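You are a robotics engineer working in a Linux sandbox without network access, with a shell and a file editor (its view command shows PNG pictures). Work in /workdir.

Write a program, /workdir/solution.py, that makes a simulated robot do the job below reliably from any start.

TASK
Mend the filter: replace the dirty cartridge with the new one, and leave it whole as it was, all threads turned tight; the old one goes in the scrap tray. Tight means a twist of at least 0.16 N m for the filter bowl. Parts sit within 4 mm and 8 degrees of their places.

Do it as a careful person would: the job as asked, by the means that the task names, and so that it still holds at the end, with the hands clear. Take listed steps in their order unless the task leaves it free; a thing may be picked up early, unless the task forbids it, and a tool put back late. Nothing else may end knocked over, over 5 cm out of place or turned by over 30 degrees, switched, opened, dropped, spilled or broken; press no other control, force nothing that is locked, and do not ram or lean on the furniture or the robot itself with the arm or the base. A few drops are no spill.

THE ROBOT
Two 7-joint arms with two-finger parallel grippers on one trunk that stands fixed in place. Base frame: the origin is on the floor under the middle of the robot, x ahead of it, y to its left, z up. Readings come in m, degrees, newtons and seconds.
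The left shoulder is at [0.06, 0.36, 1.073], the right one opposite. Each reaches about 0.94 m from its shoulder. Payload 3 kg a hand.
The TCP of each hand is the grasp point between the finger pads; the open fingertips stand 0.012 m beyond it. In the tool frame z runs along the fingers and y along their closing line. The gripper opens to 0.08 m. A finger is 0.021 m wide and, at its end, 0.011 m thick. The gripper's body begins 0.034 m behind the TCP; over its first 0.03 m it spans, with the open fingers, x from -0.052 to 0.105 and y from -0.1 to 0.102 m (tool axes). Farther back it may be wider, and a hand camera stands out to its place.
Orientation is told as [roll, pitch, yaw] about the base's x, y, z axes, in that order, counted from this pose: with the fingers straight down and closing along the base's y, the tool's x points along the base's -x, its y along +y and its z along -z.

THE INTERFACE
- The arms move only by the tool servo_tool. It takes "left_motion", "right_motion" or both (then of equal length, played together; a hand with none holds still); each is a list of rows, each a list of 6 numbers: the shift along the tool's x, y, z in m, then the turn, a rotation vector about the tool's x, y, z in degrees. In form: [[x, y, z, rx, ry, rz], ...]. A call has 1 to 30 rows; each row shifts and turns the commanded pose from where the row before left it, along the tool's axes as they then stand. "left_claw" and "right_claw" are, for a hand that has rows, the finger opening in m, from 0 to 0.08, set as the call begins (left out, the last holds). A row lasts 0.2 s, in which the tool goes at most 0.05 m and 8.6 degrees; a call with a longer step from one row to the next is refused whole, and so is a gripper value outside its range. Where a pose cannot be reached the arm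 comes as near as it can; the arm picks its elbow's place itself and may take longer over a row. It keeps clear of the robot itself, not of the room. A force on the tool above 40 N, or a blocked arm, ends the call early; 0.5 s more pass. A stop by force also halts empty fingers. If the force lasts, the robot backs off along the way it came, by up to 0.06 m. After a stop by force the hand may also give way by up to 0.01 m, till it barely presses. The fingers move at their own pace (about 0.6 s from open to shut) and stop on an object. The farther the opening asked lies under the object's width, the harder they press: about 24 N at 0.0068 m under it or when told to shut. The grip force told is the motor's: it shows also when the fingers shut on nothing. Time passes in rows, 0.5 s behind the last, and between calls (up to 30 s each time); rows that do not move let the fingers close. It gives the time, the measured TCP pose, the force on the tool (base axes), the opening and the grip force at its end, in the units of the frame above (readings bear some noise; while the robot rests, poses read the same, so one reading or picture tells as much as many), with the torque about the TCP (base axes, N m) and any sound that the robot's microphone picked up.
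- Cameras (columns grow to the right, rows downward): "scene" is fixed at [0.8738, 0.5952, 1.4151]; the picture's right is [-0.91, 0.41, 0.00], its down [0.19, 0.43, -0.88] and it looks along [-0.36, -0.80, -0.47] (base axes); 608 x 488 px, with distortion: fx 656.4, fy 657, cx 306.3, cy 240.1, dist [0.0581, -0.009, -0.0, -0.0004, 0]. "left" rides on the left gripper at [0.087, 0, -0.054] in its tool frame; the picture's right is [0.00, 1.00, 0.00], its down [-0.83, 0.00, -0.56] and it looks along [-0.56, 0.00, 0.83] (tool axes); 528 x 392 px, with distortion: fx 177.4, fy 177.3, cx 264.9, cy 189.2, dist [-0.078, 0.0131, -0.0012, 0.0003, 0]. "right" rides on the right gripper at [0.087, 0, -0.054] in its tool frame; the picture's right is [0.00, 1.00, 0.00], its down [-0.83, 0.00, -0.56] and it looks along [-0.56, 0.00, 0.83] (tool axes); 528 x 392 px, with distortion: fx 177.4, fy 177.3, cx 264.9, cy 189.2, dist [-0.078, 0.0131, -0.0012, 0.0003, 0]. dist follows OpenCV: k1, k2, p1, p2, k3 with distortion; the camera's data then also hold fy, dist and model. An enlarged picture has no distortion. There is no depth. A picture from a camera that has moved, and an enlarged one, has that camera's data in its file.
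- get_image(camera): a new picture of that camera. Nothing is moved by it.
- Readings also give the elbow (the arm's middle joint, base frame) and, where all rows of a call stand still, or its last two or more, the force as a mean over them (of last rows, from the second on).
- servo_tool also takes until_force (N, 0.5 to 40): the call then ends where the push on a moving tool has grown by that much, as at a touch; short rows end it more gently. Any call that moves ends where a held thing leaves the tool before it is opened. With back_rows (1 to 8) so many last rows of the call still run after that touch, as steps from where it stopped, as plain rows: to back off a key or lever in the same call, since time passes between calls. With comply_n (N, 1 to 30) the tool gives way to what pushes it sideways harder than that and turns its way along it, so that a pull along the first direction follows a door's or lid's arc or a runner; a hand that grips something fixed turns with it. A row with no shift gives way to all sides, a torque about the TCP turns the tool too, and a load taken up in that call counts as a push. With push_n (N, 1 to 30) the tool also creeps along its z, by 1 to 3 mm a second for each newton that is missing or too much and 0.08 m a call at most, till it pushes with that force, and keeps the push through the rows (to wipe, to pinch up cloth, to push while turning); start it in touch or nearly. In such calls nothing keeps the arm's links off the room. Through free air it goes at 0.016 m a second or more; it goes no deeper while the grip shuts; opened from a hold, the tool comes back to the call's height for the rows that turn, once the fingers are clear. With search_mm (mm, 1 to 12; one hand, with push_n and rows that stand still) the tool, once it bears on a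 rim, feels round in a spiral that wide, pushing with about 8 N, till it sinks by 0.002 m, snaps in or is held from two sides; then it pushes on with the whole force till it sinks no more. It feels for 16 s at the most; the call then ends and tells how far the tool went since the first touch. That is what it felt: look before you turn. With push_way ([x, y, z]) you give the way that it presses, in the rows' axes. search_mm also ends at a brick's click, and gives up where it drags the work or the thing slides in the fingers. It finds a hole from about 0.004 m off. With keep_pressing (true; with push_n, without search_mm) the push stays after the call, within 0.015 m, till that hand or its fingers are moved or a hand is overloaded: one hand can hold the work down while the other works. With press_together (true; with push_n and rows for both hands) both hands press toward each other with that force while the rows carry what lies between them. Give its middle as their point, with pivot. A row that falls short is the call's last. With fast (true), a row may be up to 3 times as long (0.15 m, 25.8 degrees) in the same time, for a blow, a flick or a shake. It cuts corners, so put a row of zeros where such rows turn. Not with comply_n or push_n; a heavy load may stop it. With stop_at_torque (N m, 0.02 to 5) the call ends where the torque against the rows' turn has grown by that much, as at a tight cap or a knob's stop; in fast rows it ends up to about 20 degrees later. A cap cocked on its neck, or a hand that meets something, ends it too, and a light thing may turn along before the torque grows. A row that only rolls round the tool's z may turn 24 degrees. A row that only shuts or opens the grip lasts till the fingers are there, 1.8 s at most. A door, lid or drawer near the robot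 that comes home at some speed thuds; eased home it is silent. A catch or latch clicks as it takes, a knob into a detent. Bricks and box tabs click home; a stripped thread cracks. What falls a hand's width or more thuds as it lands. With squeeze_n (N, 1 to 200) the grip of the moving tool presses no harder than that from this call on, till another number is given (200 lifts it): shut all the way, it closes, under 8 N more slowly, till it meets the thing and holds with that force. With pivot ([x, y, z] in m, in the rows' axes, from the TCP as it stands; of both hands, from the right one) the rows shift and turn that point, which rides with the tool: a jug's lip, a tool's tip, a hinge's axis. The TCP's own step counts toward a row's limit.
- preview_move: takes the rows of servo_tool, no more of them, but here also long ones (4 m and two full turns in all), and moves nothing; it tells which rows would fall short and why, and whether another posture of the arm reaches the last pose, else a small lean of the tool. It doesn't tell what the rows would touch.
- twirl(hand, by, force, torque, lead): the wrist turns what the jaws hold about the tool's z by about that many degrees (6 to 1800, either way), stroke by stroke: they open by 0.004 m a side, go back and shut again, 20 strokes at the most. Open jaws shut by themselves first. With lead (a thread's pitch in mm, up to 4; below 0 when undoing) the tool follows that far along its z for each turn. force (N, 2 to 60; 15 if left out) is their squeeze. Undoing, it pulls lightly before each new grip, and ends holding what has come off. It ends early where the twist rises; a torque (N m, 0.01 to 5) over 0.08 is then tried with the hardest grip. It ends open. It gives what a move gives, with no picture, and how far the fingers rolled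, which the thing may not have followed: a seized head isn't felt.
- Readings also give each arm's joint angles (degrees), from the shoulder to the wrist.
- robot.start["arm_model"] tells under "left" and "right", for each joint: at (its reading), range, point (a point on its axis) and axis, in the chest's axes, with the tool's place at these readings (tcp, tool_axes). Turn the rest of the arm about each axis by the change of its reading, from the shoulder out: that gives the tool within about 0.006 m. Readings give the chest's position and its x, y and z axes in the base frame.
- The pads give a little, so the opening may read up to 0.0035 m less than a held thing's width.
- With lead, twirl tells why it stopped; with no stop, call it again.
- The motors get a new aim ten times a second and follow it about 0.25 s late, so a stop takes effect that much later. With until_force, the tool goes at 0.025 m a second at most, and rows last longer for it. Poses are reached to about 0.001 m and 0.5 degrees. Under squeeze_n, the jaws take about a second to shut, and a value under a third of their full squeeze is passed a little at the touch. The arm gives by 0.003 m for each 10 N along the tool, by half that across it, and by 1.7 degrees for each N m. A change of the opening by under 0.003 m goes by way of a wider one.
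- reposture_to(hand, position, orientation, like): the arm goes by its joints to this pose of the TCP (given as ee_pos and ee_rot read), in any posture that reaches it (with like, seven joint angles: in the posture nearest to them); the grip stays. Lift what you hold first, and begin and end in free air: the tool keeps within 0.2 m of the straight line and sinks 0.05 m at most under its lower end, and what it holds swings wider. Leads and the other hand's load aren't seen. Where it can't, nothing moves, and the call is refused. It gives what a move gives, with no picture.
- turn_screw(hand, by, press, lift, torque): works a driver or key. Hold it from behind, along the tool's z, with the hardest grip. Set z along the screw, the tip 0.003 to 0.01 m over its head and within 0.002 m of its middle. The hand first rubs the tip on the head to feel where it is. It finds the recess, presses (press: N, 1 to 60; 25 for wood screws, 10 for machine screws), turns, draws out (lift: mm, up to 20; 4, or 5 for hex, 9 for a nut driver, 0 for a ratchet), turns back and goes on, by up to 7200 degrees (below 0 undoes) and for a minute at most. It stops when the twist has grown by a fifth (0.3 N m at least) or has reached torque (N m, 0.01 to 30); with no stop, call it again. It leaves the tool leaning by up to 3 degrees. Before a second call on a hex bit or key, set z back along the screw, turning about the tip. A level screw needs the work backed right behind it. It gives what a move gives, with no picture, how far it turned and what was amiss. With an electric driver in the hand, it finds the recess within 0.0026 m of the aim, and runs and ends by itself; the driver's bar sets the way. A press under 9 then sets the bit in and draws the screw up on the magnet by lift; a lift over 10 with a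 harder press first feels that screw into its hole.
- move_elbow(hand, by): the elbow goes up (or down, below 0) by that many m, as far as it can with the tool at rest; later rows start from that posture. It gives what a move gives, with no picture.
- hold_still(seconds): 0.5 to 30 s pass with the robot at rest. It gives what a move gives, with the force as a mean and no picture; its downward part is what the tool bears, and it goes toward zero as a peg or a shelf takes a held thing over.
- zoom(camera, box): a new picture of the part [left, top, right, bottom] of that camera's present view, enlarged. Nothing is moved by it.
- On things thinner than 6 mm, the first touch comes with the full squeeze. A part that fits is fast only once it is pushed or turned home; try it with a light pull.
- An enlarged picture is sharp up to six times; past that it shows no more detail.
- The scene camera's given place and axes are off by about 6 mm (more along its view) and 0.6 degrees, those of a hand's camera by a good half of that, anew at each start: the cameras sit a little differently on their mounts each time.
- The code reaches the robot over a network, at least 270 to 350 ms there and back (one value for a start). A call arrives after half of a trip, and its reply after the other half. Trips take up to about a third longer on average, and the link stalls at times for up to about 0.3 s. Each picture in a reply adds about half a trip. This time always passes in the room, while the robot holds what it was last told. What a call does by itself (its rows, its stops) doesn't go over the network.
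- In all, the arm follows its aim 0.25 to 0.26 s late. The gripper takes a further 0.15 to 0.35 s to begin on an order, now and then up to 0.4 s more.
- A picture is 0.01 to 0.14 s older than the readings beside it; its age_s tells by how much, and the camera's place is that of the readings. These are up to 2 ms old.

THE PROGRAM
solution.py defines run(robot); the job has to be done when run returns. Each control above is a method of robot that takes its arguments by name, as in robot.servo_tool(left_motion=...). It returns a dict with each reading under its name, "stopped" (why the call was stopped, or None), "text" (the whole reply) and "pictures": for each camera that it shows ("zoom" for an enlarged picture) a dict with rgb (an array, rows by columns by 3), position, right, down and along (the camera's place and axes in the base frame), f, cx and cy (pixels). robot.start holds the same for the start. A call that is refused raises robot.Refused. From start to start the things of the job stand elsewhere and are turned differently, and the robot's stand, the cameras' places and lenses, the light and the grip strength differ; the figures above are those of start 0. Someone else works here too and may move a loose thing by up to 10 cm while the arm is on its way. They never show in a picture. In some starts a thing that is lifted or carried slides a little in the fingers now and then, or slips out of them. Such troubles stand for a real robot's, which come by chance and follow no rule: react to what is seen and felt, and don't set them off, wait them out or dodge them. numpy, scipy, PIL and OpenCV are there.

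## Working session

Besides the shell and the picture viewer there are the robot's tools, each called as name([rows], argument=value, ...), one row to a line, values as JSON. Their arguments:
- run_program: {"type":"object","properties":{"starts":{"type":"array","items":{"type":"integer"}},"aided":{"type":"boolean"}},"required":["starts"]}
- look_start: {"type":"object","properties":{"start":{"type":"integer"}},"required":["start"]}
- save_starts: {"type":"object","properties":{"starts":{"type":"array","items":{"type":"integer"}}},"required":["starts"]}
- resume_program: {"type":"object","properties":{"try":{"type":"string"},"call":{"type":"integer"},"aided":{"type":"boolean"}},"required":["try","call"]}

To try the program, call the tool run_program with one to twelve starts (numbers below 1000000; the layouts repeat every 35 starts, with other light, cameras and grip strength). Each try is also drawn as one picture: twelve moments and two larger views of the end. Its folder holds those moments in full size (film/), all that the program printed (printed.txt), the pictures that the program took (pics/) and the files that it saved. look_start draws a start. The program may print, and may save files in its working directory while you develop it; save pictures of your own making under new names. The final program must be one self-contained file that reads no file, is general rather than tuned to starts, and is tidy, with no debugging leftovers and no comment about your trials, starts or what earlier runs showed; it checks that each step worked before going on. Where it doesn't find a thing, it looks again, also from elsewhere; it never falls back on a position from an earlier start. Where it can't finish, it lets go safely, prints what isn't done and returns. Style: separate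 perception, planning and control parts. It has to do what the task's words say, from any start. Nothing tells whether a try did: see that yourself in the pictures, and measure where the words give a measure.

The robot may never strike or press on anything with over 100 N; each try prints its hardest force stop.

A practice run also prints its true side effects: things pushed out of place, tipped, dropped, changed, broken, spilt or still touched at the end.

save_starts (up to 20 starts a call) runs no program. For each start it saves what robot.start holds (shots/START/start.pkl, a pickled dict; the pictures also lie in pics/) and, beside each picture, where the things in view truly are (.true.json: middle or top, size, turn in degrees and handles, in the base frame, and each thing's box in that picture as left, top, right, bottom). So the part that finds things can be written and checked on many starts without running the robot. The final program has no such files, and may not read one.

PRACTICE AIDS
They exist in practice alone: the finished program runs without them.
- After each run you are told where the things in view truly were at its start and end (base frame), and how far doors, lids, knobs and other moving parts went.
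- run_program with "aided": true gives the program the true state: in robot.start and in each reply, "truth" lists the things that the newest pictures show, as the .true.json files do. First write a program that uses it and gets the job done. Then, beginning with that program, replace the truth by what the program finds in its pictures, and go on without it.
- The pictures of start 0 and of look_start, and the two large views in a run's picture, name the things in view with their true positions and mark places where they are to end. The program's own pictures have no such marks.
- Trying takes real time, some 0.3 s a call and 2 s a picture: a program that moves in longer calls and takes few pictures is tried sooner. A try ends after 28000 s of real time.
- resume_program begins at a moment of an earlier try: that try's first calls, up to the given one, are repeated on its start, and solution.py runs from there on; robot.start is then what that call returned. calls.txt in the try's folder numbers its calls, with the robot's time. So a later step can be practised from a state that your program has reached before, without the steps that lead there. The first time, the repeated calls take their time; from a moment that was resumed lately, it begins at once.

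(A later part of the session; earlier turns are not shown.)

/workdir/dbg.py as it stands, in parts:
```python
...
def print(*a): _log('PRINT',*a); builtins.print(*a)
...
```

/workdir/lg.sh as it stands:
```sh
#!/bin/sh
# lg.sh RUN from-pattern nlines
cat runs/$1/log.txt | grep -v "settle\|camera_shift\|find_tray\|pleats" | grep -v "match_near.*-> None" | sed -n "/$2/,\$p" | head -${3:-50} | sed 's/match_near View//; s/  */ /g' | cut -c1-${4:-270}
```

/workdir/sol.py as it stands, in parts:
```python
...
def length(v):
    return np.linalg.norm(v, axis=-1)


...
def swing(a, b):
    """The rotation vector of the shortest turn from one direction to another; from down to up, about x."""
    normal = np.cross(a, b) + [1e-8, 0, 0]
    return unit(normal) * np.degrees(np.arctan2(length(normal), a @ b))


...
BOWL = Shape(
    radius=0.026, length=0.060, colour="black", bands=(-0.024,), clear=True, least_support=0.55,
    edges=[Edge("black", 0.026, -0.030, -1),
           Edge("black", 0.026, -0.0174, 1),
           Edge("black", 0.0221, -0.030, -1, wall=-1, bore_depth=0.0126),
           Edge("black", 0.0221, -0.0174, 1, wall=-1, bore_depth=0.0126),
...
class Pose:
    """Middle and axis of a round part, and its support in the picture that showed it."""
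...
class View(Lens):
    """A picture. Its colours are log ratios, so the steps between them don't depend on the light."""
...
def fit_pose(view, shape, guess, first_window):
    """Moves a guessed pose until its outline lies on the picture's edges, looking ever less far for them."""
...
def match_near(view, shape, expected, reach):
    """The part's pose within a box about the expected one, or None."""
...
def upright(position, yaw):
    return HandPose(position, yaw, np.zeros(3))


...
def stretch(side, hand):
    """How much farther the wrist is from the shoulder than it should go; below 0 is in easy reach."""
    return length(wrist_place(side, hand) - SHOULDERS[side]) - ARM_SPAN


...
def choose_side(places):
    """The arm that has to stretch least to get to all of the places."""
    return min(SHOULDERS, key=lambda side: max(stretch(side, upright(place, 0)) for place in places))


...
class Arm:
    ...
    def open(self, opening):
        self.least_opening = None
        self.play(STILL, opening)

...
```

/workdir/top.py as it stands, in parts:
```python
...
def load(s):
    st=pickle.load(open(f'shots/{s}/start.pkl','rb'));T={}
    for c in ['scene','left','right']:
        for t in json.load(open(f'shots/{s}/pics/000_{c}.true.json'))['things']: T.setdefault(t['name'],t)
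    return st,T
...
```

```bash
cd /workdir && ./lg.sh 027_start104 DROP 70 250
```

```text
[62 146] DROP bowl H([640.6 -65.3 998.7] yaw 164 lean [-11.3 -18.6]) 0.0
[64 150] PRINT Setback: dropped on purpose.
[64 150] >> make_safe filter[ 732 -148 880]t180y179 dirty [ 732 -150 876]t180y-178 cartri[521 83 872]t0y142
[66 152] >> review [bowl,dirty cartridge,new cartridge] filter[ 732 -148 880]t180y179 dirty [ 732 -150 876]t180y-178 cartri[521 83 872]t0y142
[71 158] CART P([521.4 82.7 872. ] tilt 0.1 hd 43 s 0.91) [0.014 0.014 0.014] -> P([521. 83.7 872.1] tilt 0.1 hd 39 s 0.92) filter[ 732 -148 880]t180y179 dirty [ 732 -150 876]t180y-178 cartri[521 83 872]t0y142 
[84 158] BOWL P([651.6 287. 900.5] tilt 45.0 hd 90 s 0.53) [0.006 0.006 0.006] -> P([655.2 291.7 894.7] tilt 44.8 hd 89 s 0.64) filter[ 732 -148 880]t180y179 dirty [ 732 -150 876]t180y-178 cartri[521 83 872]t0y142 
[87 158] BOWL P([611.6 -65. 900.5] tilt 45.0 hd -0 s 0.44) [0.006 0.006 0.006] -> P([614. -64.8 904.8] tilt 55.9 hd 0 s 0.69) filter[ 732 -148 880]t180y179 dirty [ 732 -150 876]t180y-178 cartri[521 83 872]t0y142 
[88 158] BOWL P([574.2 -65.1 877.9] tilt 124.1 hd -180 s 0.00) [0.004 0.004 0.004] -> P([570.2 -65.9 884.6] tilt 125.0 hd 180 s 0.62) filter[ 732 -148 880]t180y179 dirty [ 732 -150 876]t180y-178 cartri[521 83 872]t0y142 
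[89 158] BOWL P([611.6 -65. 900.5] tilt 45.0 hd -0 s 0.44) [0.006 0.006 0.006] -> P([614.1 -64.8 904.6] tilt 55.9 hd 0 s 0.66) filter[ 732 -148 880]t180y179 dirty [ 732 -150 876]t180y-178 cartri[521 83 872]t0y142 
[90 158] BOWL P([574.4 -65.1 877.7] tilt 124.1 hd -180 s 0.00) [0.004 0.004 0.004] -> P([573.7 -65. 880. ] tilt 123.6 hd -180 s 0.67) filter[ 732 -148 880]t180y179 dirty [ 732 -150 876]t180y-178 cartri[521 83 872]t0y142 
[90 158] search bowl -> None 
[100 158] search dirty cartridge -> None 
[110 280] FULL P([645.6 -56. 880.9] tilt 0.0 hd 0 s 0.30) [0.006 0.006 0.006] -> P([651.5 -43.9 855.5] tilt 6.3 hd 74 s 0.97) filter[ 732 -148 880]t180y179 dirty [ 732 -150 876]t180y-178 cartri[521 83 872]t0y142 
[111 280] FULL P([645.6 -56. 880.9] tilt 0.0 hd 0 s 0.29) [0.006 0.006 0.006] -> P([651.4 -44.9 853.8] tilt 2.8 hd 71 s 0.94) filter[ 732 -148 880]t180y179 dirty [ 732 -150 876]t180y-178 cartri[521 83 872]t0y142 
[112 280] BOWL P([ 732.6 -149. 880.9] tilt 180.0 hd -90 s 0.81) [0.006 0.006 0.006] -> P([ 731.5 -148.5 880.8] tilt 179.8 hd 152 s 0.95) filter[ 732 -148 880]t180y179 dirty [ 732 -150 876]t180y-178 cartri[521 83 872]t0y142 
[113 280] BOWL P([ 731.6 -148.6 928.8] tilt 0.2 hd -28 s 0.00) [0.004 0.004 0.004] -> P([ 731.4 -148.9 929. ] tilt 1.0 hd -40 s 0.83) filter[ 732 -148 880]t180y179 dirty [ 732 -150 876]t180y-178 cartri[521 83 872]t0y142 
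[113 280] search bowl -> P([ 731.5 -148.5 880.8] tilt 179.8 hd 152 s 0.95) 
[116 280] CART P([ 735.6 -152. 872.9] tilt 0.0 hd 0 s 0.81) [0.006 0.006 0.006] -> P([ 732.1 -150.8 876.7] tilt 0.4 hd 5 s 0.89) filter[ 732 -148 880]t180y179 dirty [ 732 -150 876]t180y-178 cartri[521 83 872]t0y142 
[124 280] CART P([ 723.6 -145. 887.1] tilt 22.0 hd -60 s 0.79) [0.006 0.006 0.006] -> P([ 732.3 -150.5 876.4] tilt 0.9 hd -83 s 0.90) filter[ 732 -148 880]t180y179 dirty [ 732 -150 876]t180y-178 cartri[521 83 872]t0y142 
[127 280] search dirty cartridge -> None 
[133 363] CART P([ 732.6 -149. 872.9] tilt 0.0 hd 0 s 0.80) [0.006 0.006 0.006] -> P([ 731.9 -150.2 877.4] tilt 0.8 hd 98 s 0.84) filter[ 732 -148 880]t180y179 dirty [ 732 -150 876]t180y-178 cartri[521 83 872]t0y142 
[133 363] search dirty cartridge -> P([ 731.9 -150.2 877.4] tilt 0.8 hd 98 s 0.84) 
[133 363] >> move_aside bowl filter[ 732 -148 880]t180y179 dirty [ 732 -150 876]t180y-178 cartri[521 83 872]t0y142
[134 363] choose [..1116] -> O(2.4 H([ 731.5 -148.5 879.8] yaw 0 lean [0. 0.]) 0.070) 
[136 376] BOWL P([ 731.5 -148.5 880.8] tilt 179.8 hd 152 s 0.95) [0.016 0.016 0.016] -> P([ 731. -147.6 880.8] tilt 179.9 hd 115 s 0.97) filter[ 732 -148 880]t180y179 dirty [ 732 -150 876]t180y-178 cartri[521 83 872]t0y142 
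[140 385] feel [H([ 731. -147.6 914.8] yaw 0 lean [0. 0.]),H([ 731. -147.6 879.8] yaw 0 lean [0. 0.])] -> False H([ 730. -147.2 879.1] yaw 0 lean [-0.1 0.4]) op 0.0697
[141 385] BOWL P([ 731. -147.6 880.8] tilt 179.9 hd 115 s 0.97) [0.008 0.008 0.008] -> P([ 731. -148.4 880.6] tilt 179.6 hd 180 s 0.60) filter[ 732 -148 880]t180y179 dirty [ 732 -150 876]t180y-178 cartri[521 83 872]t0y142 
[143 390] close_on 0.0520 -> None H([ 730.7 -147.8 880.4] yaw 0 lean [ 0.2 -0.3]) op 0.0516
[144 392] feel [H([ 730.7 -147.8 888.4] yaw 0 lean [ 0.2 -0.3])] 6 0.0020 -> False H([ 731.6 -147.9 888.1] yaw 0 lean [ 0.2 -0.3]) op 0.0516
[144 392] pull_free -> True H([ 731.6 -147.9 888.1] yaw 0 lean [ 0.2 -0.3]) op 0.0516
[146 394] >> put_aside filter[ 732 -147 955]t180y179 dirty [ 733 -149 951]t180y-178 cartri[521 83 872]t0y142
[146 394] free_spots [ 0.7316 -0.147 0.9548] -> [..20] 
[147 394] choose [..360] -> O(96.9 H([767.3 -65. 880.5] yaw 0 lean [ 0.1 -0.3]) 0.070) 
[150 402] feel [H([767.1 -64.3 867.8] yaw 0 lean [ 0.1 -0.3])] 4 0.0030 -> True H([768.5 -63.5 880.3] yaw 0 lean [ 0.2 -0.3]) op 0.0516
[154 405] BOWL P([768.8 -63.5 880.7] tilt 179.9 hd 115 s 0.97) [0.012 0.012 0.012] -> P([767.9 -64.5 879.9] tilt 179.9 hd 153 s 0.98) filter[769 -64 880]t180y179 dirty [769 -66 876]t180y-178 cartri[521 83 872]t0y142 
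[154 405] >> move_aside bowl filter[769 -64 880]t180y179 dirty [769 -66 876]t180y-178 cartri[521 83 872]t0y142
[155 405] choose [..1115] -> O(2.4 H([767.9 -64.5 878.9] yaw 0 lean [0. 0.]) 0.070) 
[157 409] BOWL P([767.9 -64.5 879.9] tilt 179.9 hd 153 s 0.98) [0.016 0.016 0.016] -> P([768.3 -64.6 880.7] tilt 179.9 hd 143 s 0.98) filter[769 -64 880]t180y179 dirty [769 -66 876]t180y-178 cartri[521 83 872]t0y142 
[160 417] feel [H([768.3 -64.6 914.7] yaw 0 lean [0. 0.]),H([768.3 -64.6 879.7] yaw 0 lean [0. 0.])] -> False H([768.3 -65. 880. ] yaw -0 lean [-0.3 -0.1]) op 0.0697
[161 417] BOWL P([768.3 -64.6 880.7] tilt 179.9 hd 143 s 0.98) [0.008 0.008 0.008] -> P([768.4 -65.1 880.5] tilt 179.6 hd 149 s 0.73) filter[769 -64 880]t180y179 dirty [769 -66 876]t180y-178 cartri[521 83 872]t0y142 
[165 424] close_on 0.0520 -> None H([768.3 -65. 879.4] yaw -0 lean [0.3 0.2]) op 0.0515
[166 426] feel [H([768.3 -65. 887.4] yaw -0 lean [0.3 0.2])] 6 0.0020 -> False H([768.3 -65. 886.6] yaw -0 lean [0.3 0.2]) op 0.0515
[166 426] pull_free -> True H([768.3 -65. 886.6] yaw -0 lean [0.3 0.2]) op 0.0515
[168 428] >> put_aside filter[769 -63 956]t180y179 dirty [769 -65 952]t180y-178 cartri[521 83 872]t0y142
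[168 428] free_spots [ 0.7683 -0.0629 0.9551] -> [..20] 
[169 428] choose [..360] -> O(94.3 H([767.6 -65. 879.6] yaw 45 lean [0.1 0.3]) 0.070) 
[172 436] feel [H([766.9 -64.9 868.6] yaw 45 lean [0.2 0.5])] 4 0.0030 -> True H([767.6 -64.7 879.2] yaw 45 lean [0.2 0.5]) op 0.0515
[176 439] BOWL P([767.6 -64.7 880.5] tilt 179.7 hd 153 s 0.98) [0.012 0.012 0.012] -> P([767.8 -65.4 880.8] tilt 179.9 hd -120 s 0.99) filter[768 -65 880]t180y-136 dirty [770 -66 876]t180y-132 cartri[521 83 872]t0y142 
[176 439] >> move_aside bowl filter[768 -65 880]t180y-136 dirty [770 -66 876]t180y-132 cartri[521 83 872]t0y142
[177 439] choose [..1113] -> O(2.4 H([767.8 -65.4 879.8] yaw 0 lean [0. 0.]) 0.070) 
[179 444] BOWL P([767.8 -65.4 880.8] tilt 179.9 hd -120 s 0.99) [0.016 0.016 0.016] -> P([767.6 -65. 880.5] tilt 179.9 hd 169 s 0.97) filter[768 -65 880]t180y-136 dirty [770 -66 876]t180y-132 cartri[521 83 872]t0y142 
[181 450] feel [H([767.6 -65. 914.5] yaw 0 lean [0. 0.]),H([767.6 -65. 879.5] yaw 0 lean [0. 0.])] -> False H([767.8 -65.1 880. ] yaw 0 lean [0.1 0.3]) op 0.0694
[182 450] BOWL P([767.6 -65. 880.5] tilt 179.9 hd 169 s 0.97) [0.008 0.008 0.008] -> P([767.7 -64.8 880.7] tilt 179.7 hd 125 s 0.71) filter[768 -65 880]t180y-136 dirty [770 -66 876]t180y-132 cartri[521 83 872]t0y142 
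[184 455] close_on 0.0520 -> None H([767.7 -65. 880.1] yaw 0 lean [ 0. -0.2]) op 0.0502
[185 457] feel [H([767.7 -65. 888.1] yaw 0 lean [ 0. -0.2])] 6 0.0020 -> False H([767.3 -65.4 887.5] yaw 0 lean [-0.1 -0.2]) op 0.0502
[185 457] pull_free -> True H([767.3 -65.4 887.5] yaw 0 lean [-0.1 -0.2]) op 0.0502
[187 459] >> put_aside filter[767 -65 954]t180y-136 dirty [769 -66 950]t180y-132 cartri[521 83 872]t0y142
[187 459] free_spots [ 0.7666 -0.0652 0.9546] -> [..20] 
[188 459] choose [..360] -> O(94.2 H([767.7 -65.1 880.5] yaw -45 lean [-0.3 -0.2]) 0.070) 
[191 468] feel [H([768.8 -65.2 869.5] yaw -45 lean [-0.1 -0.2])] 4 0.0030 -> True H([769. -65.6 880. ] yaw -45 lean [-0.1 -0.2]) op 0.0502
[195 471] BOWL P([768.9 -65.5 880.4] tilt 179.8 hd 92 s 0.97) [0.012 0.012 0.012] -> P([768.3 -65.8 880.2] tilt 179.7 hd 132 s 0.98) filter[769 -66 880]t180y179 dirty [769 -68 876]t180y-177 cartri[521 83 872]t0y142 
[195 471] >> move_aside bowl filter[769 -66 880]t180y179 dirty [769 -68 876]t180y-177 cartri[521 83 872]t0y142
[196 471] choose [..1115] -> O(2.4 H([768.3 -65.8 879.2] yaw 0 lean [0. 0.]) 0.070) 
[198 476] BOWL P([768.3 -65.8 880.2] tilt 179.7 hd 132 s 0.98) [0.016 0.016 0.016] -> P([768.8 -66.9 880.5] tilt 179.8 hd 150 s 0.98) filter[769 -66 880]t180y179 dirty [769 -68 876]t180y-177 cartri[521 83 872]t0y142 
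[203 486] feel [H([768.8 -66.9 914.5] yaw 0 lean [0. 0.]),H([768.8 -66.9 879.5] yaw 0 lean [0. 0.])] -> False H([768.6 -66.8 878.7] yaw -0 lean [0. 0.2]) op 0.0705
[204 486] BOWL P([768.8 -66.9 880.5] tilt 179.8 hd 150 s 0.98) [0.008 0.008 0.008] -> P([768.8 -66.7 880.4] tilt 179.6 hd 136 s 0.65) filter[769 -66 880]t180y179 dirty [769 -68 876]t180y-177 cartri[521 83 872]t0y142 
[206 491] close_on 0.0520 -> None H([768.6 -66.6 880. ] yaw -0 lean [0. 0.2]) op 0.0517
[207 493] feel [H([768.6 -66.6 888. ] yaw -0 lean [0. 0.2])] 6 0.0020 -> False H([768.7 -66.4 886.8] yaw -0 lean [0. 0.2]) op 0.0517
[207 493] pull_free -> True H([768.7 -66.4 886.8] yaw -0 lean [0. 0.2]) op 0.0517
[209 495] >> put_aside filter[769 -66 955]t180y179 dirty [769 -68 951]t180y-177 cartri[521 83 872]t0y142
```

```bash
cd /workdir && ls runs/027_start100/ && ls runs/027_start100/pics | sed -n '1,5p' && python - <<'E'
import pickle,cv2,numpy as np
D=pickle.load(open('runs/027_start100/fits.pkl','rb'))
ims=[]
for d in D:
    if d['shape']=='BOWL' and np.linalg.norm(d['expected'][0]-[.573,.209,.877])<0.006:
        print(d['call'],d['reach'],d['result'] and round(d['result'][2],2),d['pic']['rgb'].shape)
        if len(ims)<6: ims.append(cv2.resize(np.ascontiguousarray(d['pic']['rgb'][...,::-1]),(420,360)))
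while len(ims)<6: ims.append(ims[0]*0)
cv2.imwrite('pics/m100.png',np.vstack([np.hstack(ims[:3]),np.hstack(ims[3:])]))
E
```

```text
calls.txt
film
film.png
fits.pkl
log.txt
pics
printed.txt
solution.py
table.pkl
tablemap.png
000_left.json
000_left.png
000_right.json
000_right.png
000_scene.json
76 [0.006 0.006 0.006] 0.6 (393, 528, 3)
114 [0.006 0.006 0.006] 0.91 (393, 528, 3)
119 [0.016 0.016 0.016] None (393, 528, 3)
133 [0.006 0.006 0.006] 0.59 (393, 528, 3)
168 [0.006 0.006 0.006] 0.96 (393, 528, 3)
173 [0.016 0.016 0.016] None (393, 528, 3)
187 [0.006 0.006 0.006] 0.56 (393, 528, 3)
223 [0.006 0.006 0.006] 0.96 (393, 528, 3)
228 [0.016 0.016 0.016] None (393, 528, 3)
242 [0.006 0.006 0.006] 0.57 (393, 528, 3)
280 [0.006 0.006 0.006] 0.95 (393, 528, 3)
285 [0.016 0.016 0.016] None (393, 528, 3)
299 [0.006 0.006 0.006] 0.58 (393, 528, 3)
335 [0.006 0.006 0.006] 0.93 (393, 528, 3)
340 [0.016 0.016 0.016] None (393, 528, 3)
354 [0.006 0.006 0.006] None (393, 528, 3)
391 [0.006 0.006 0.006] 0.9 (393, 528, 3)
396 [0.016 0.016 0.016] None (393, 528, 3)
409 [0.006 0.006 0.006] 0.56 (393, 528, 3)
447 [0.006 0.006 0.006] 0.9 (393, 528, 3)
452 [0.016 0.016 0.016] None (393, 528, 3)
466 [0.006 0.006 0.006] 0.58 (393, 528, 3)
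503 [0.006 0.006 0.006] 0.94 (393, 528, 3)
508 [0.016 0.016 0.016] None (393, 528, 3)
524 [0.006 0.006 0.006] 0.57 (393, 528, 3)
559 [0.006 0.006 0.006] 0.95 (393, 528, 3)
564 [0.016 0.016 0.016] None (393, 528, 3)
578 [0.006 0.006 0.006] 0.55 (393, 528, 3)
616 [0.006 0.006 0.006] 0.92 (393, 528, 3)
621 [0.016 0.016 0.016] None (393, 528, 3)
636 [0.006 0.006 0.006] 0.57 (393, 528, 3)
672 [0.006 0.006 0.006] 0.9 (393, 528, 3)
677 [0.016 0.016 0.016] None (393, 528, 3)
691 [0.006 0.006 0.006] None (393, 528, 3)
729 [0.006 0.006 0.006] 0.94 (393, 528, 3)
734 [0.016 0.016 0.016] None (393, 528, 3)
```

View /workdir/pics/m100.png

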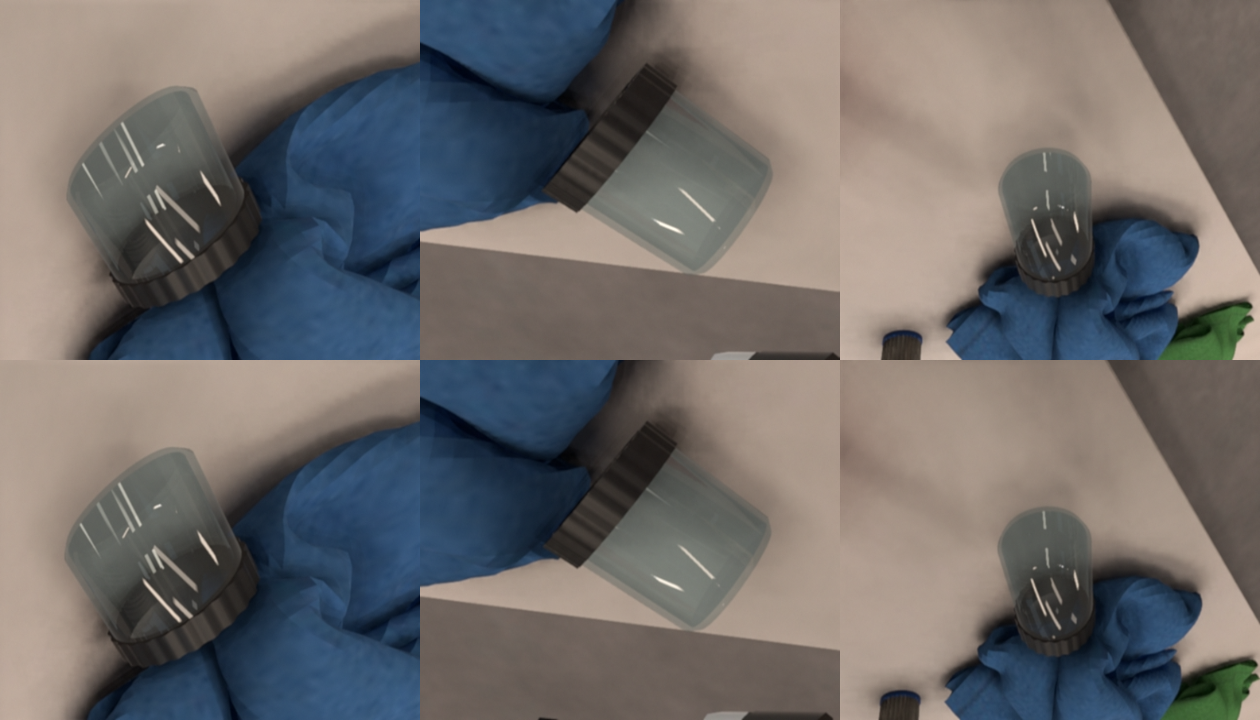

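```bash
cd /workdir && cat > t_100.py <<'E'
import pickle,numpy as np,sol as S
D=pickle.load(open('runs/027_start100/fits.pkl','rb'))
n=0
for d in D:
    if d['shape']=='BOWL' and np.linalg.norm(d['expected'][0]-[.573,.209,.877])<0.006 and d['reach'][0]>0.01:
        v=S.View(d['pic'],d['eye']);e=S.Pose(*d['expected'])
        r=S.match_near(v,S.BOWL._replace(least_support=0),e,d['reach'])
        f=S.fit_pose(v,S.BOWL,e,0.002)
        print(d['call'],r and ((r.centre-e.centre)*1000).round(1),r and round(r.support,2),'| direct',((f.centre-e.centre)*1000).round(1),round(f.support,2),round(S.length(S.swing(f.axis,e.axis)),1))
        n+=1
        if n>4:break
E
python t_100.py; grep -n "PRINT\|>> \|DROP" runs/027_start101/log.txt | cut -c1-170 | head -90
```

```text
119 [ 0.6 -0.4 -1.5] 0.46 | direct [-0.2 -1.3 -1. ] 0.41 0.7
173 [-0.6 -2.3 -0.1] 0.4 | direct [-0.  -1.6 -0.3] 0.4 1.1
228 [ 1.3  0.4 -0.9] 0.45 | direct [ 0.7 -1.2 -0.1] 0.43 0.8
285 [ 0.7 -1.6 -0.6] 0.43 | direct [ 1.7 -0.1 -0.9] 0.41 1.6
340 [-0.7 -1.9 -1.3] 0.41 | direct [ 0.5 -0.2 -2. ] 0.42 1.5
5:[7 13] >> calibrate  filter[ 790 -115  910]t0y-90 dirty [ 790 -115  910]t0y-90 cartri[667 -34 872]t0y107
16:[18 43] >> review [new cartridge] filter[ 790 -115  910]t0y-90 dirty [ 790 -115  910]t0y-90 cartri[667 -34 872]t0y107
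19:[25 56] >> take_off_bowl  filter[ 790 -115  910]t0y-90 dirty [ 790 -115  910]t0y-90 cartri[667 -34 872]t0y107
43:[64 142] >> put_aside  filter[ 791 -116  981]t0y-69 dirty [ 790 -115  910]t0y-90 cartri[667 -34 872]t0y107
48:[72 156] >> scrap_old  filter[739   0 880]t0y-144 dirty [ 790 -115  910]t0y-90 cartri[667 -34 872]t0y107
63:[96 190] >> seat_new  filter[739   0 880]t0y-144 dirty [ 655 -162  876]t0y-120 cartri[667 -34 872]t0y107
82:[122 232] >> put_on_bowl  filter[739   0 880]t0y-144 dirty [ 655 -162  876]t0y-120 cartri[ 790 -114  910]t0y107
95:[143 262] DROP bowl H([ 761.3  -48.5 1000.7] yaw 75 lean [-1.6 -7.8]) 0.42006980376988856
97:[145 266] PRINT Setback: dropped on purpose.
98:[145 266] >> make_safe  filter[627  20 880]t180y-86 dirty [ 655 -162  876]t0y-120 cartri[ 790 -114  910]t0y107
99:[147 268] >> review [bowl,dirty cartridge,new cartridge] filter[627  20 880]t180y-86 dirty [ 655 -162  876]t0y-120 cartri[ 790 -114  910]t0y107
112:[161 271] >> move_aside bowl filter[627  20 880]t180y-86 dirty [ 655 -162  876]t0y-120 cartri[ 790 -114  910]t0y107
122:[174 320] >> put_aside  filter[627  19 982]t180y-86 dirty [ 655 -162  876]t0y-120 cartri[ 790 -114  910]t0y107
127:[182 331] >> move_aside bowl filter[696 -18 880]t180y-35 dirty [ 655 -162  876]t0y-120 cartri[ 790 -114  910]t0y107
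137:[194 352] >> put_aside  filter[695 -18 984]t180y-36 dirty [ 655 -162  876]t0y-120 cartri[ 790 -114  910]t0y107
142:[202 364] >> move_aside bowl filter[696 -19 880]t180y51 dirty [ 655 -162  876]t0y-120 cartri[ 790 -114  910]t0y107
152:[215 386] >> put_aside  filter[697 -20 980]t180y51 dirty [ 655 -162  876]t0y-120 cartri[ 790 -114  910]t0y107
157:[223 397] >> move_aside bowl filter[694 -20 880]t180y5 dirty [ 655 -162  876]t0y-120 cartri[ 790 -114  910]t0y107
167:[234 417] >> put_aside  filter[694 -21 979]t180y6 dirty [ 655 -162  876]t0y-120 cartri[ 790 -114  910]t0y107
172:[242 428] >> move_aside bowl filter[695 -24 880]t180y12 dirty [ 655 -162  876]t0y-120 cartri[ 790 -114  910]t0y107
182:[254 448] >> put_aside  filter[693 -23 982]t180y14 dirty [ 655 -162  876]t0y-120 cartri[ 790 -114  910]t0y107
187:[262 463] >> move_aside bowl filter[693 -24 880]t180y179 dirty [ 655 -162  876]t0y-120 cartri[ 790 -114  910]t0y107
197:[279 492] >> put_aside  filter[694 -24 982]t180y174 dirty [ 655 -162  876]t0y-120 cartri[ 790 -114  910]t0y107
202:[287 504] >> move_aside bowl filter[723 -11 880]t180y-129 dirty [ 655 -162  876]t0y-120 cartri[ 790 -114  910]t0y107
212:[299 524] >> put_aside  filter[724 -11 981]t180y-129 dirty [ 655 -162  876]t0y-120 cartri[ 790 -114  910]t0y107
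217:[307 535] >> move_aside bowl filter[724  -8 880]t180y-160 dirty [ 655 -162  876]t0y-120 cartri[ 790 -114  910]t0y107
227:[320 557] >> put_aside  filter[724  -8 981]t180y-160 dirty [ 655 -162  876]t0y-120 cartri[ 790 -114  910]t0y107
232:[328 571] >> move_aside bowl filter[723  -7 880]t180y-9 dirty [ 655 -162  876]t0y-120 cartri[ 790 -114  910]t0y107
242:[343 598] >> put_aside  filter[724  -6 980]t179y-10 dirty [ 655 -162  876]t0y-120 cartri[ 790 -114  910]t0y107
247:[351 609] >> move_aside bowl filter[723  -7 880]t180y5 dirty [ 655 -162  876]t0y-120 cartri[ 790 -114  910]t0y107
257:[365 631] >> put_aside  filter[724  -7 984]t180y5 dirty [ 655 -162  876]t0y-120 cartri[ 790 -114  910]t0y107
262:[373 642] >> move_aside bowl filter[694 -51 880]t180y36 dirty [ 655 -162  876]t0y-120 cartri[ 790 -114  910]t0y107
272:[385 663] >> put_aside  filter[693 -53 983]t180y36 dirty [ 655 -162  876]t0y-120 cartri[ 790 -114  910]t0y107
277:[393 675] >> move_aside bowl filter[696 -57 880]t180y-9 dirty [ 655 -162  876]t0y-120 cartri[ 790 -114  910]t0y107
287:[404 696] >> put_aside  filter[698 -57 983]t180y-10 dirty [ 655 -162  876]t0y-120 cartri[ 790 -114  910]t0y107
292:[412 709] >> move_aside bowl filter[695 -56 880]t180y76 dirty [ 655 -162  876]t0y-120 cartri[ 790 -114  910]t0y107
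302:[427 735] >> put_aside  filter[695 -56 979]t179y75 dirty [ 655 -162  876]t0y-120 cartri[ 790 -114  910]t0y107
307:[435 749] >> review [bowl] filter[683 -16 875]t91y-122 dirty [ 655 -162  876]t0y-120 cartri[ 790 -114  910]t0y107
310:[438 757] >> move_aside bowl filter[683 -16 875]t91y-122 dirty [ 655 -162  876]t0y-120 cartri[ 790 -114  910]t0y107
320:[449 777] >> put_aside  filter[682 -18 977]t91y-122 dirty [ 655 -162  876]t0y-120 cartri[ 790 -114  910]t0y107
325:[459 792] >> review [bowl] filter[675 -28 880]t0y-31 dirty [ 655 -162  876]t0y-120 cartri[ 790 -114  910]t0y107
328:[462 796] >> put_on_bowl  filter[675 -28 880]t0y-31 dirty [ 655 -162  876]t0y-120 cartri[ 790 -114  910]t0y107
331:[465 800] PRINT Setback: the bowl is no longer where it was.
332:[465 800] >> make_safe  filter[609 -24 880]t0y-30 dirty [ 655 -162  876]t0y-120 cartri[ 790 -114  910]t0y107
333:[466 802] >> review [bowl,dirty cartridge,new cartridge] filter[609 -24 880]t0y-30 dirty [ 655 -162  876]t0y-120 cartri[ 790 -114  910]t0y107
339:[473 804] >> put_on_bowl  filter[609 -24 880]t0y-30 dirty [ 655 -162  876]t0y-120 cartri[ 790 -114  910]t0y107
362:[503 851] >> tighten_bowl  filter[ 790 -115  914]t0y-30 dirty [ 655 -162  876]t0y-120 cartri[ 790 -114  910]t0y107
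391:[561 962] >> review [bowl,dirty cartridge,new cartridge] filter[ 790 -115  910]t0y-28 dirty [ 655 -162  876]t0y-120 cartri[ 790 -114  910]t0y107
396:[566 966] PRINT The filter is mended.
```

```bash
cd /workdir && ls shots | head -50 | tr '\n' ' '; ls shots/0 shots/0/pics; python - <<'E'
import json,glob,numpy as np,sol as S
rows=[]
for s in range(40):
    f=glob.glob(f'shots/{s}/pics/*scene*.true.json')
    if not f: continue
    T=json.load(open(f[0]))
    T=T if isinstance(T,list) else T.get('things',T)
    d={t['name']:t for t in T}
    if 'filter bowl' not in d: print(s,list(d)); continue
    c=np.array(d['filter bowl']['centre']); n=np.array(d['cartridge']['centre']) if 'cartridge' in d else None
    foot=c-0.06*S.UP
    side=S.choose_side([foot+0.2*S.UP]+([n] if n is not None else []))
    rows.append((round(1000*S.stretch(side,S.upright(c+0.005*S.UP,0))),round(1000*S.stretch(side,S.upright(c+0.075*S.UP,0))),round(1000*S.stretch(side,S.upright(foot+0.2*S.UP,0))),s,side,c.round(3),n))
for r in sorted(rows,key=lambda r:-r[0])[:14]: print(r)
E
```

```text
0 1 10 11 12 13 14 15 16 17 18 19 2 20 21 22 23 24 25 26 27 28 29 3 30 31 32 33 34 35 36 37 38 39 4 5 6 7 8 9 shots/0:
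pics
start.pkl

shots/0/pics:
000_left.json
000_left.png
000_left.true.json
000_right.json
000_right.png
000_right.true.json
000_scene.json
000_scene.png
000_scene.true.json
(-4, 4, 18, 15, 'right', array([ 0.79 , -0.065,  0.91 ]), array([0.716, 0.071, 0.872]))
(-4, 4, 18, 29, 'right', array([ 0.79 , -0.065,  0.91 ]), array([ 0.688, -0.151,  0.872]))
(-4, 4, 18, 33, 'right', array([ 0.79 , -0.065,  0.91 ]), array([ 0.768, -0.156,  0.872]))
(-21, -13, 1, 5, 'right', array([ 0.79 , -0.115,  0.91 ]), array([ 0.727, -0.17 ,  0.872]))
(-21, -13, 1, 31, 'right', array([ 0.79 , -0.115,  0.91 ]), array([ 0.667, -0.034,  0.872]))
(-21, -13, 1, 32, 'right', array([ 0.79 , -0.115,  0.91 ]), array([0.687, 0.002, 0.872]))
(-29, -20, -6, 6, 'right', array([ 0.74 , -0.015,  0.91 ]), array([0.564, 0.05 , 0.872]))
(-29, -20, -6, 21, 'right', array([ 0.74 , -0.015,  0.91 ]), array([0.659, 0.105, 0.872]))
(-29, -20, -6, 25, 'right', array([ 0.74 , -0.015,  0.91 ]), array([0.602, 0.145, 0.872]))
(-29, -20, -6, 26, 'right', array([ 0.74 , -0.015,  0.91 ]), array([ 0.826, -0.075,  0.872]))
(-38, -29, -14, 16, 'left', array([0.74 , 0.035, 0.91 ]), array([0.829, 0.1  , 0.872]))
(-38, -29, -14, 20, 'left', array([0.74 , 0.035, 0.91 ]), array([0.606, 0.176, 0.872]))
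(-38, -29, -14, 30, 'left', array([0.74 , 0.035, 0.91 ]), array([0.76 , 0.2  , 0.872]))
(-50, -41, -26, 0, 'right', array([ 0.74 , -0.065,  0.91 ]), array([0.57 , 0.037, 0.872]))
```

```bash
cd /workdir && cat runs/02[4-7]*/printed.txt | grep -i "setback\|stopped" | sort | uniq -c | sort -rn | cut -c1-220; grep -h -B1 -A6 "left the" runs/026*/log.txt | cut -c1-230 | head -40
```

```text
     14 Setback: the bowl is no longer where it was.
     11 Setback: dropped on purpose.
      6 Setback: the part slipped out of the fingers.
      5 Setback: the new cartridge is no longer where it was.
      3 Setback: the hand met something on its way down.
      3 Setback: the fingers didn't close on the part.
      2 Stopped: the job isn't getting anywhere.
      2 Setback: stopped in row 1 (right hand): the held thing left the tool; the commanded pose is now the measured one.
      1 Stopped: too many setbacks.
      1 Stopped: the arm fell short of its aim.
      1 Setback: the new cartridge didn't come to rest on the filter.
[110 217] >> make_safe  filter[641 114 880]t0y-86 dirty [521  58 876]t0y-150 cartri[ 579 -106  872]t0y142
[112 219]      TEXT servo_tool ['stopped in row 1 (right hand): the held thing left the tool; the commanded pose is now the measured one']
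[112 219] PRINT Setback: stopped in row 1 (right hand): the held thing left the tool; the commanded pose is now the measured one.
[112 219] >> make_safe  filter[641 114 880]t0y-86 dirty [521  58 876]t0y-150 cartri[ 579 -106  872]t0y142
[114 220] >> review [bowl,dirty cartridge,new cartridge] filter[641 114 880]t0y-86 dirty [521  58 876]t0y-150 cartri[ 579 -106  872]t0y142
[116 224]    find_tray View [ 0.6397 -0.0151  0.8509] -> Tray([0.52  0.058 0.855] [0.05  0.059] True)  
[117 224]    match_near View BOWL P([641.2 114.2 881. ] tilt 0.1 hd -68 s 0.86) [0.014 0.014 0.014] -> P([642.4 115.2 881.8] tilt 0.4 hd 132 s 0.98) filter[641 114 880]t0y-86 dirty [521  58 876]t0y-150 cartri[ 579 -106  872]t0y142
[118 224]    match_near View CART P([520.5  57.9 877.2] tilt 0.3 hd -124 s 0.99) [0.014 0.014 0.014] -> P([521.7  58.9 876.6] tilt 0.4 hd 148 s 1.00) filter[641 114 880]t0y-86 dirty [521  58 876]t0y-150 cartri[ 579 -106  872]t0y14
[119 224]    match_near View CART P([ 578.3 -106.3  952.5] tilt 0.2 hd -120 s 0.99) [0.014 0.014 0.014] -> None filter[641 114 880]t0y-86 dirty [521  58 876]t0y-150 cartri[ 579 -106  872]t0y142 
--
[147 279]    pull_free  -> True  H([757.4  53.  894.3] yaw 45 lean [ 10.1 -10. ]) op 0.0493
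[149 282]      TEXT servo_tool ['stopped in row 5 (right hand): the held thing left the tool; the commanded pose is now the measured one']
[149 282] PRINT Setback: the part slipped out of the fingers.
[149 282] >> make_safe  filter[776  44 880]t0y-86 dirty [609 -47 876]t0y-60 cartri[741 -64 910]t0y-112
[151 283] >> review [bowl,dirty cartridge,new cartridge] filter[776  44 880]t0y-86 dirty [609 -47 876]t0y-60 cartri[741 -64 910]t0y-112
[153 286]    find_tray View [ 0.7401 -0.0648  0.8504] -> Tray([ 0.609 -0.045  0.854] [0.049 0.059] True)  
[154 286]    match_near View BOWL P([758.4  53.6 981.9] tilt 0.5 hd 82 s 0.96) [0.014 0.014 0.014] -> None filter[776  44 880]t0y-86 dirty [609 -47 876]t0y-60 cartri[741 -64 910]t0y-112 
[155 286]    match_near View CART P([609.6 -46.2 875.4] tilt 0.3 hd 146 s 1.00) [0.014 0.014 0.014] -> P([610.  -46.9 875.3] tilt 0.2 hd 145 s 1.00) filter[776  44 880]t0y-86 dirty [609 -47 876]t0y-60 cartri[741 -64 910]t0y-112 
```

```bash
cd /workdir && grep -l "Setback: stopped in row" runs/026*/log.txt; f=$(grep -l "Setback: stopped in row" runs/026*/log.txt | head -1); grep -B12 -A3 "Setback: stopped in row" $f | cut -c1-230
```

```text
runs/026_start83/log.txt
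[99 196]    choose [..1962] -> O(0.0 H([ 579.7 -105.6  877.7] yaw 105 lean [0. 0.]) 0.049)  
[101 200]    match_near View CART P([ 579.7 -105.6  872.7] tilt 0.1 hd -174 s 0.99) [0.016 0.016 0.016] -> P([ 578.  -105.   872.4] tilt 0.2 hd -120 s 0.99) filter[641 114 880]t0y-86 dirty [521  58 876]t0y-150 cartri[ 578 -105  87
[103 204]    settle H([ 578.  -105.   946.3] yaw 105 lean [0. 0.]) -> None  H([ 578.1 -104.4  945.1] yaw 105 lean [0. 0.]) op 0.0489
[104 208]    feel [H([ 578.  -105.   912.4] yaw 105 lean [0. 0.]),H([ 578.  -105.   877.4] yaw 105 lean [0. 0.])] -> False  H([ 577.9 -105.4  876. ] yaw 105 lean [-0.1  0.1]) op 0.0489
[105 208]    match_near View CART P([ 578.  -105.   872.4] tilt 0.2 hd -120 s 0.99) [0.008 0.008 0.008] -> P([ 578.  -105.7  872.8] tilt 0.1 hd 167 s 1.00) filter[641 114 880]t0y-86 dirty [521  58 876]t0y-150 cartri[ 578 -105  872
[106 211]    settle H([ 578.  -105.   877.4] yaw 105 lean [0. 0.]) -> None  H([ 577.8 -105.5  877.1] yaw 105 lean [-0.1 -0. ]) op 0.0489
[107 213]    close_on 0.0309 -> None  H([ 577.8 -105.5  877. ] yaw 105 lean [0. 0.]) op 0.0299
[108 215]    feel [H([ 577.8 -105.5  885. ] yaw 105 lean [0. 0.])] 6 0.0020 -> False  H([ 578.9 -105.2  885.2] yaw 105 lean [-0.   0.1]) op 0.0299
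[108 215]    pull_free  -> True  H([ 578.9 -105.2  885.2] yaw 105 lean [-0.   0.1]) op 0.0299
[110 217] PRINT Setback: the part slipped out of the fingers.
[110 217] >> make_safe  filter[641 114 880]t0y-86 dirty [521  58 876]t0y-150 cartri[ 579 -106  872]t0y142
[112 219]      TEXT servo_tool ['stopped in row 1 (right hand): the held thing left the tool; the commanded pose is now the measured one']
[112 219] PRINT Setback: stopped in row 1 (right hand): the held thing left the tool; the commanded pose is now the measured one.
[112 219] >> make_safe  filter[641 114 880]t0y-86 dirty [521  58 876]t0y-150 cartri[ 579 -106  872]t0y142
[114 220] >> review [bowl,dirty cartridge,new cartridge] filter[641 114 880]t0y-86 dirty [521  58 876]t0y-150 cartri[ 579 -106  872]t0y142
[116 224]    find_tray View [ 0.6397 -0.0151  0.8509] -> Tray([0.52  0.058 0.855] [0.05  0.059] True)  
```

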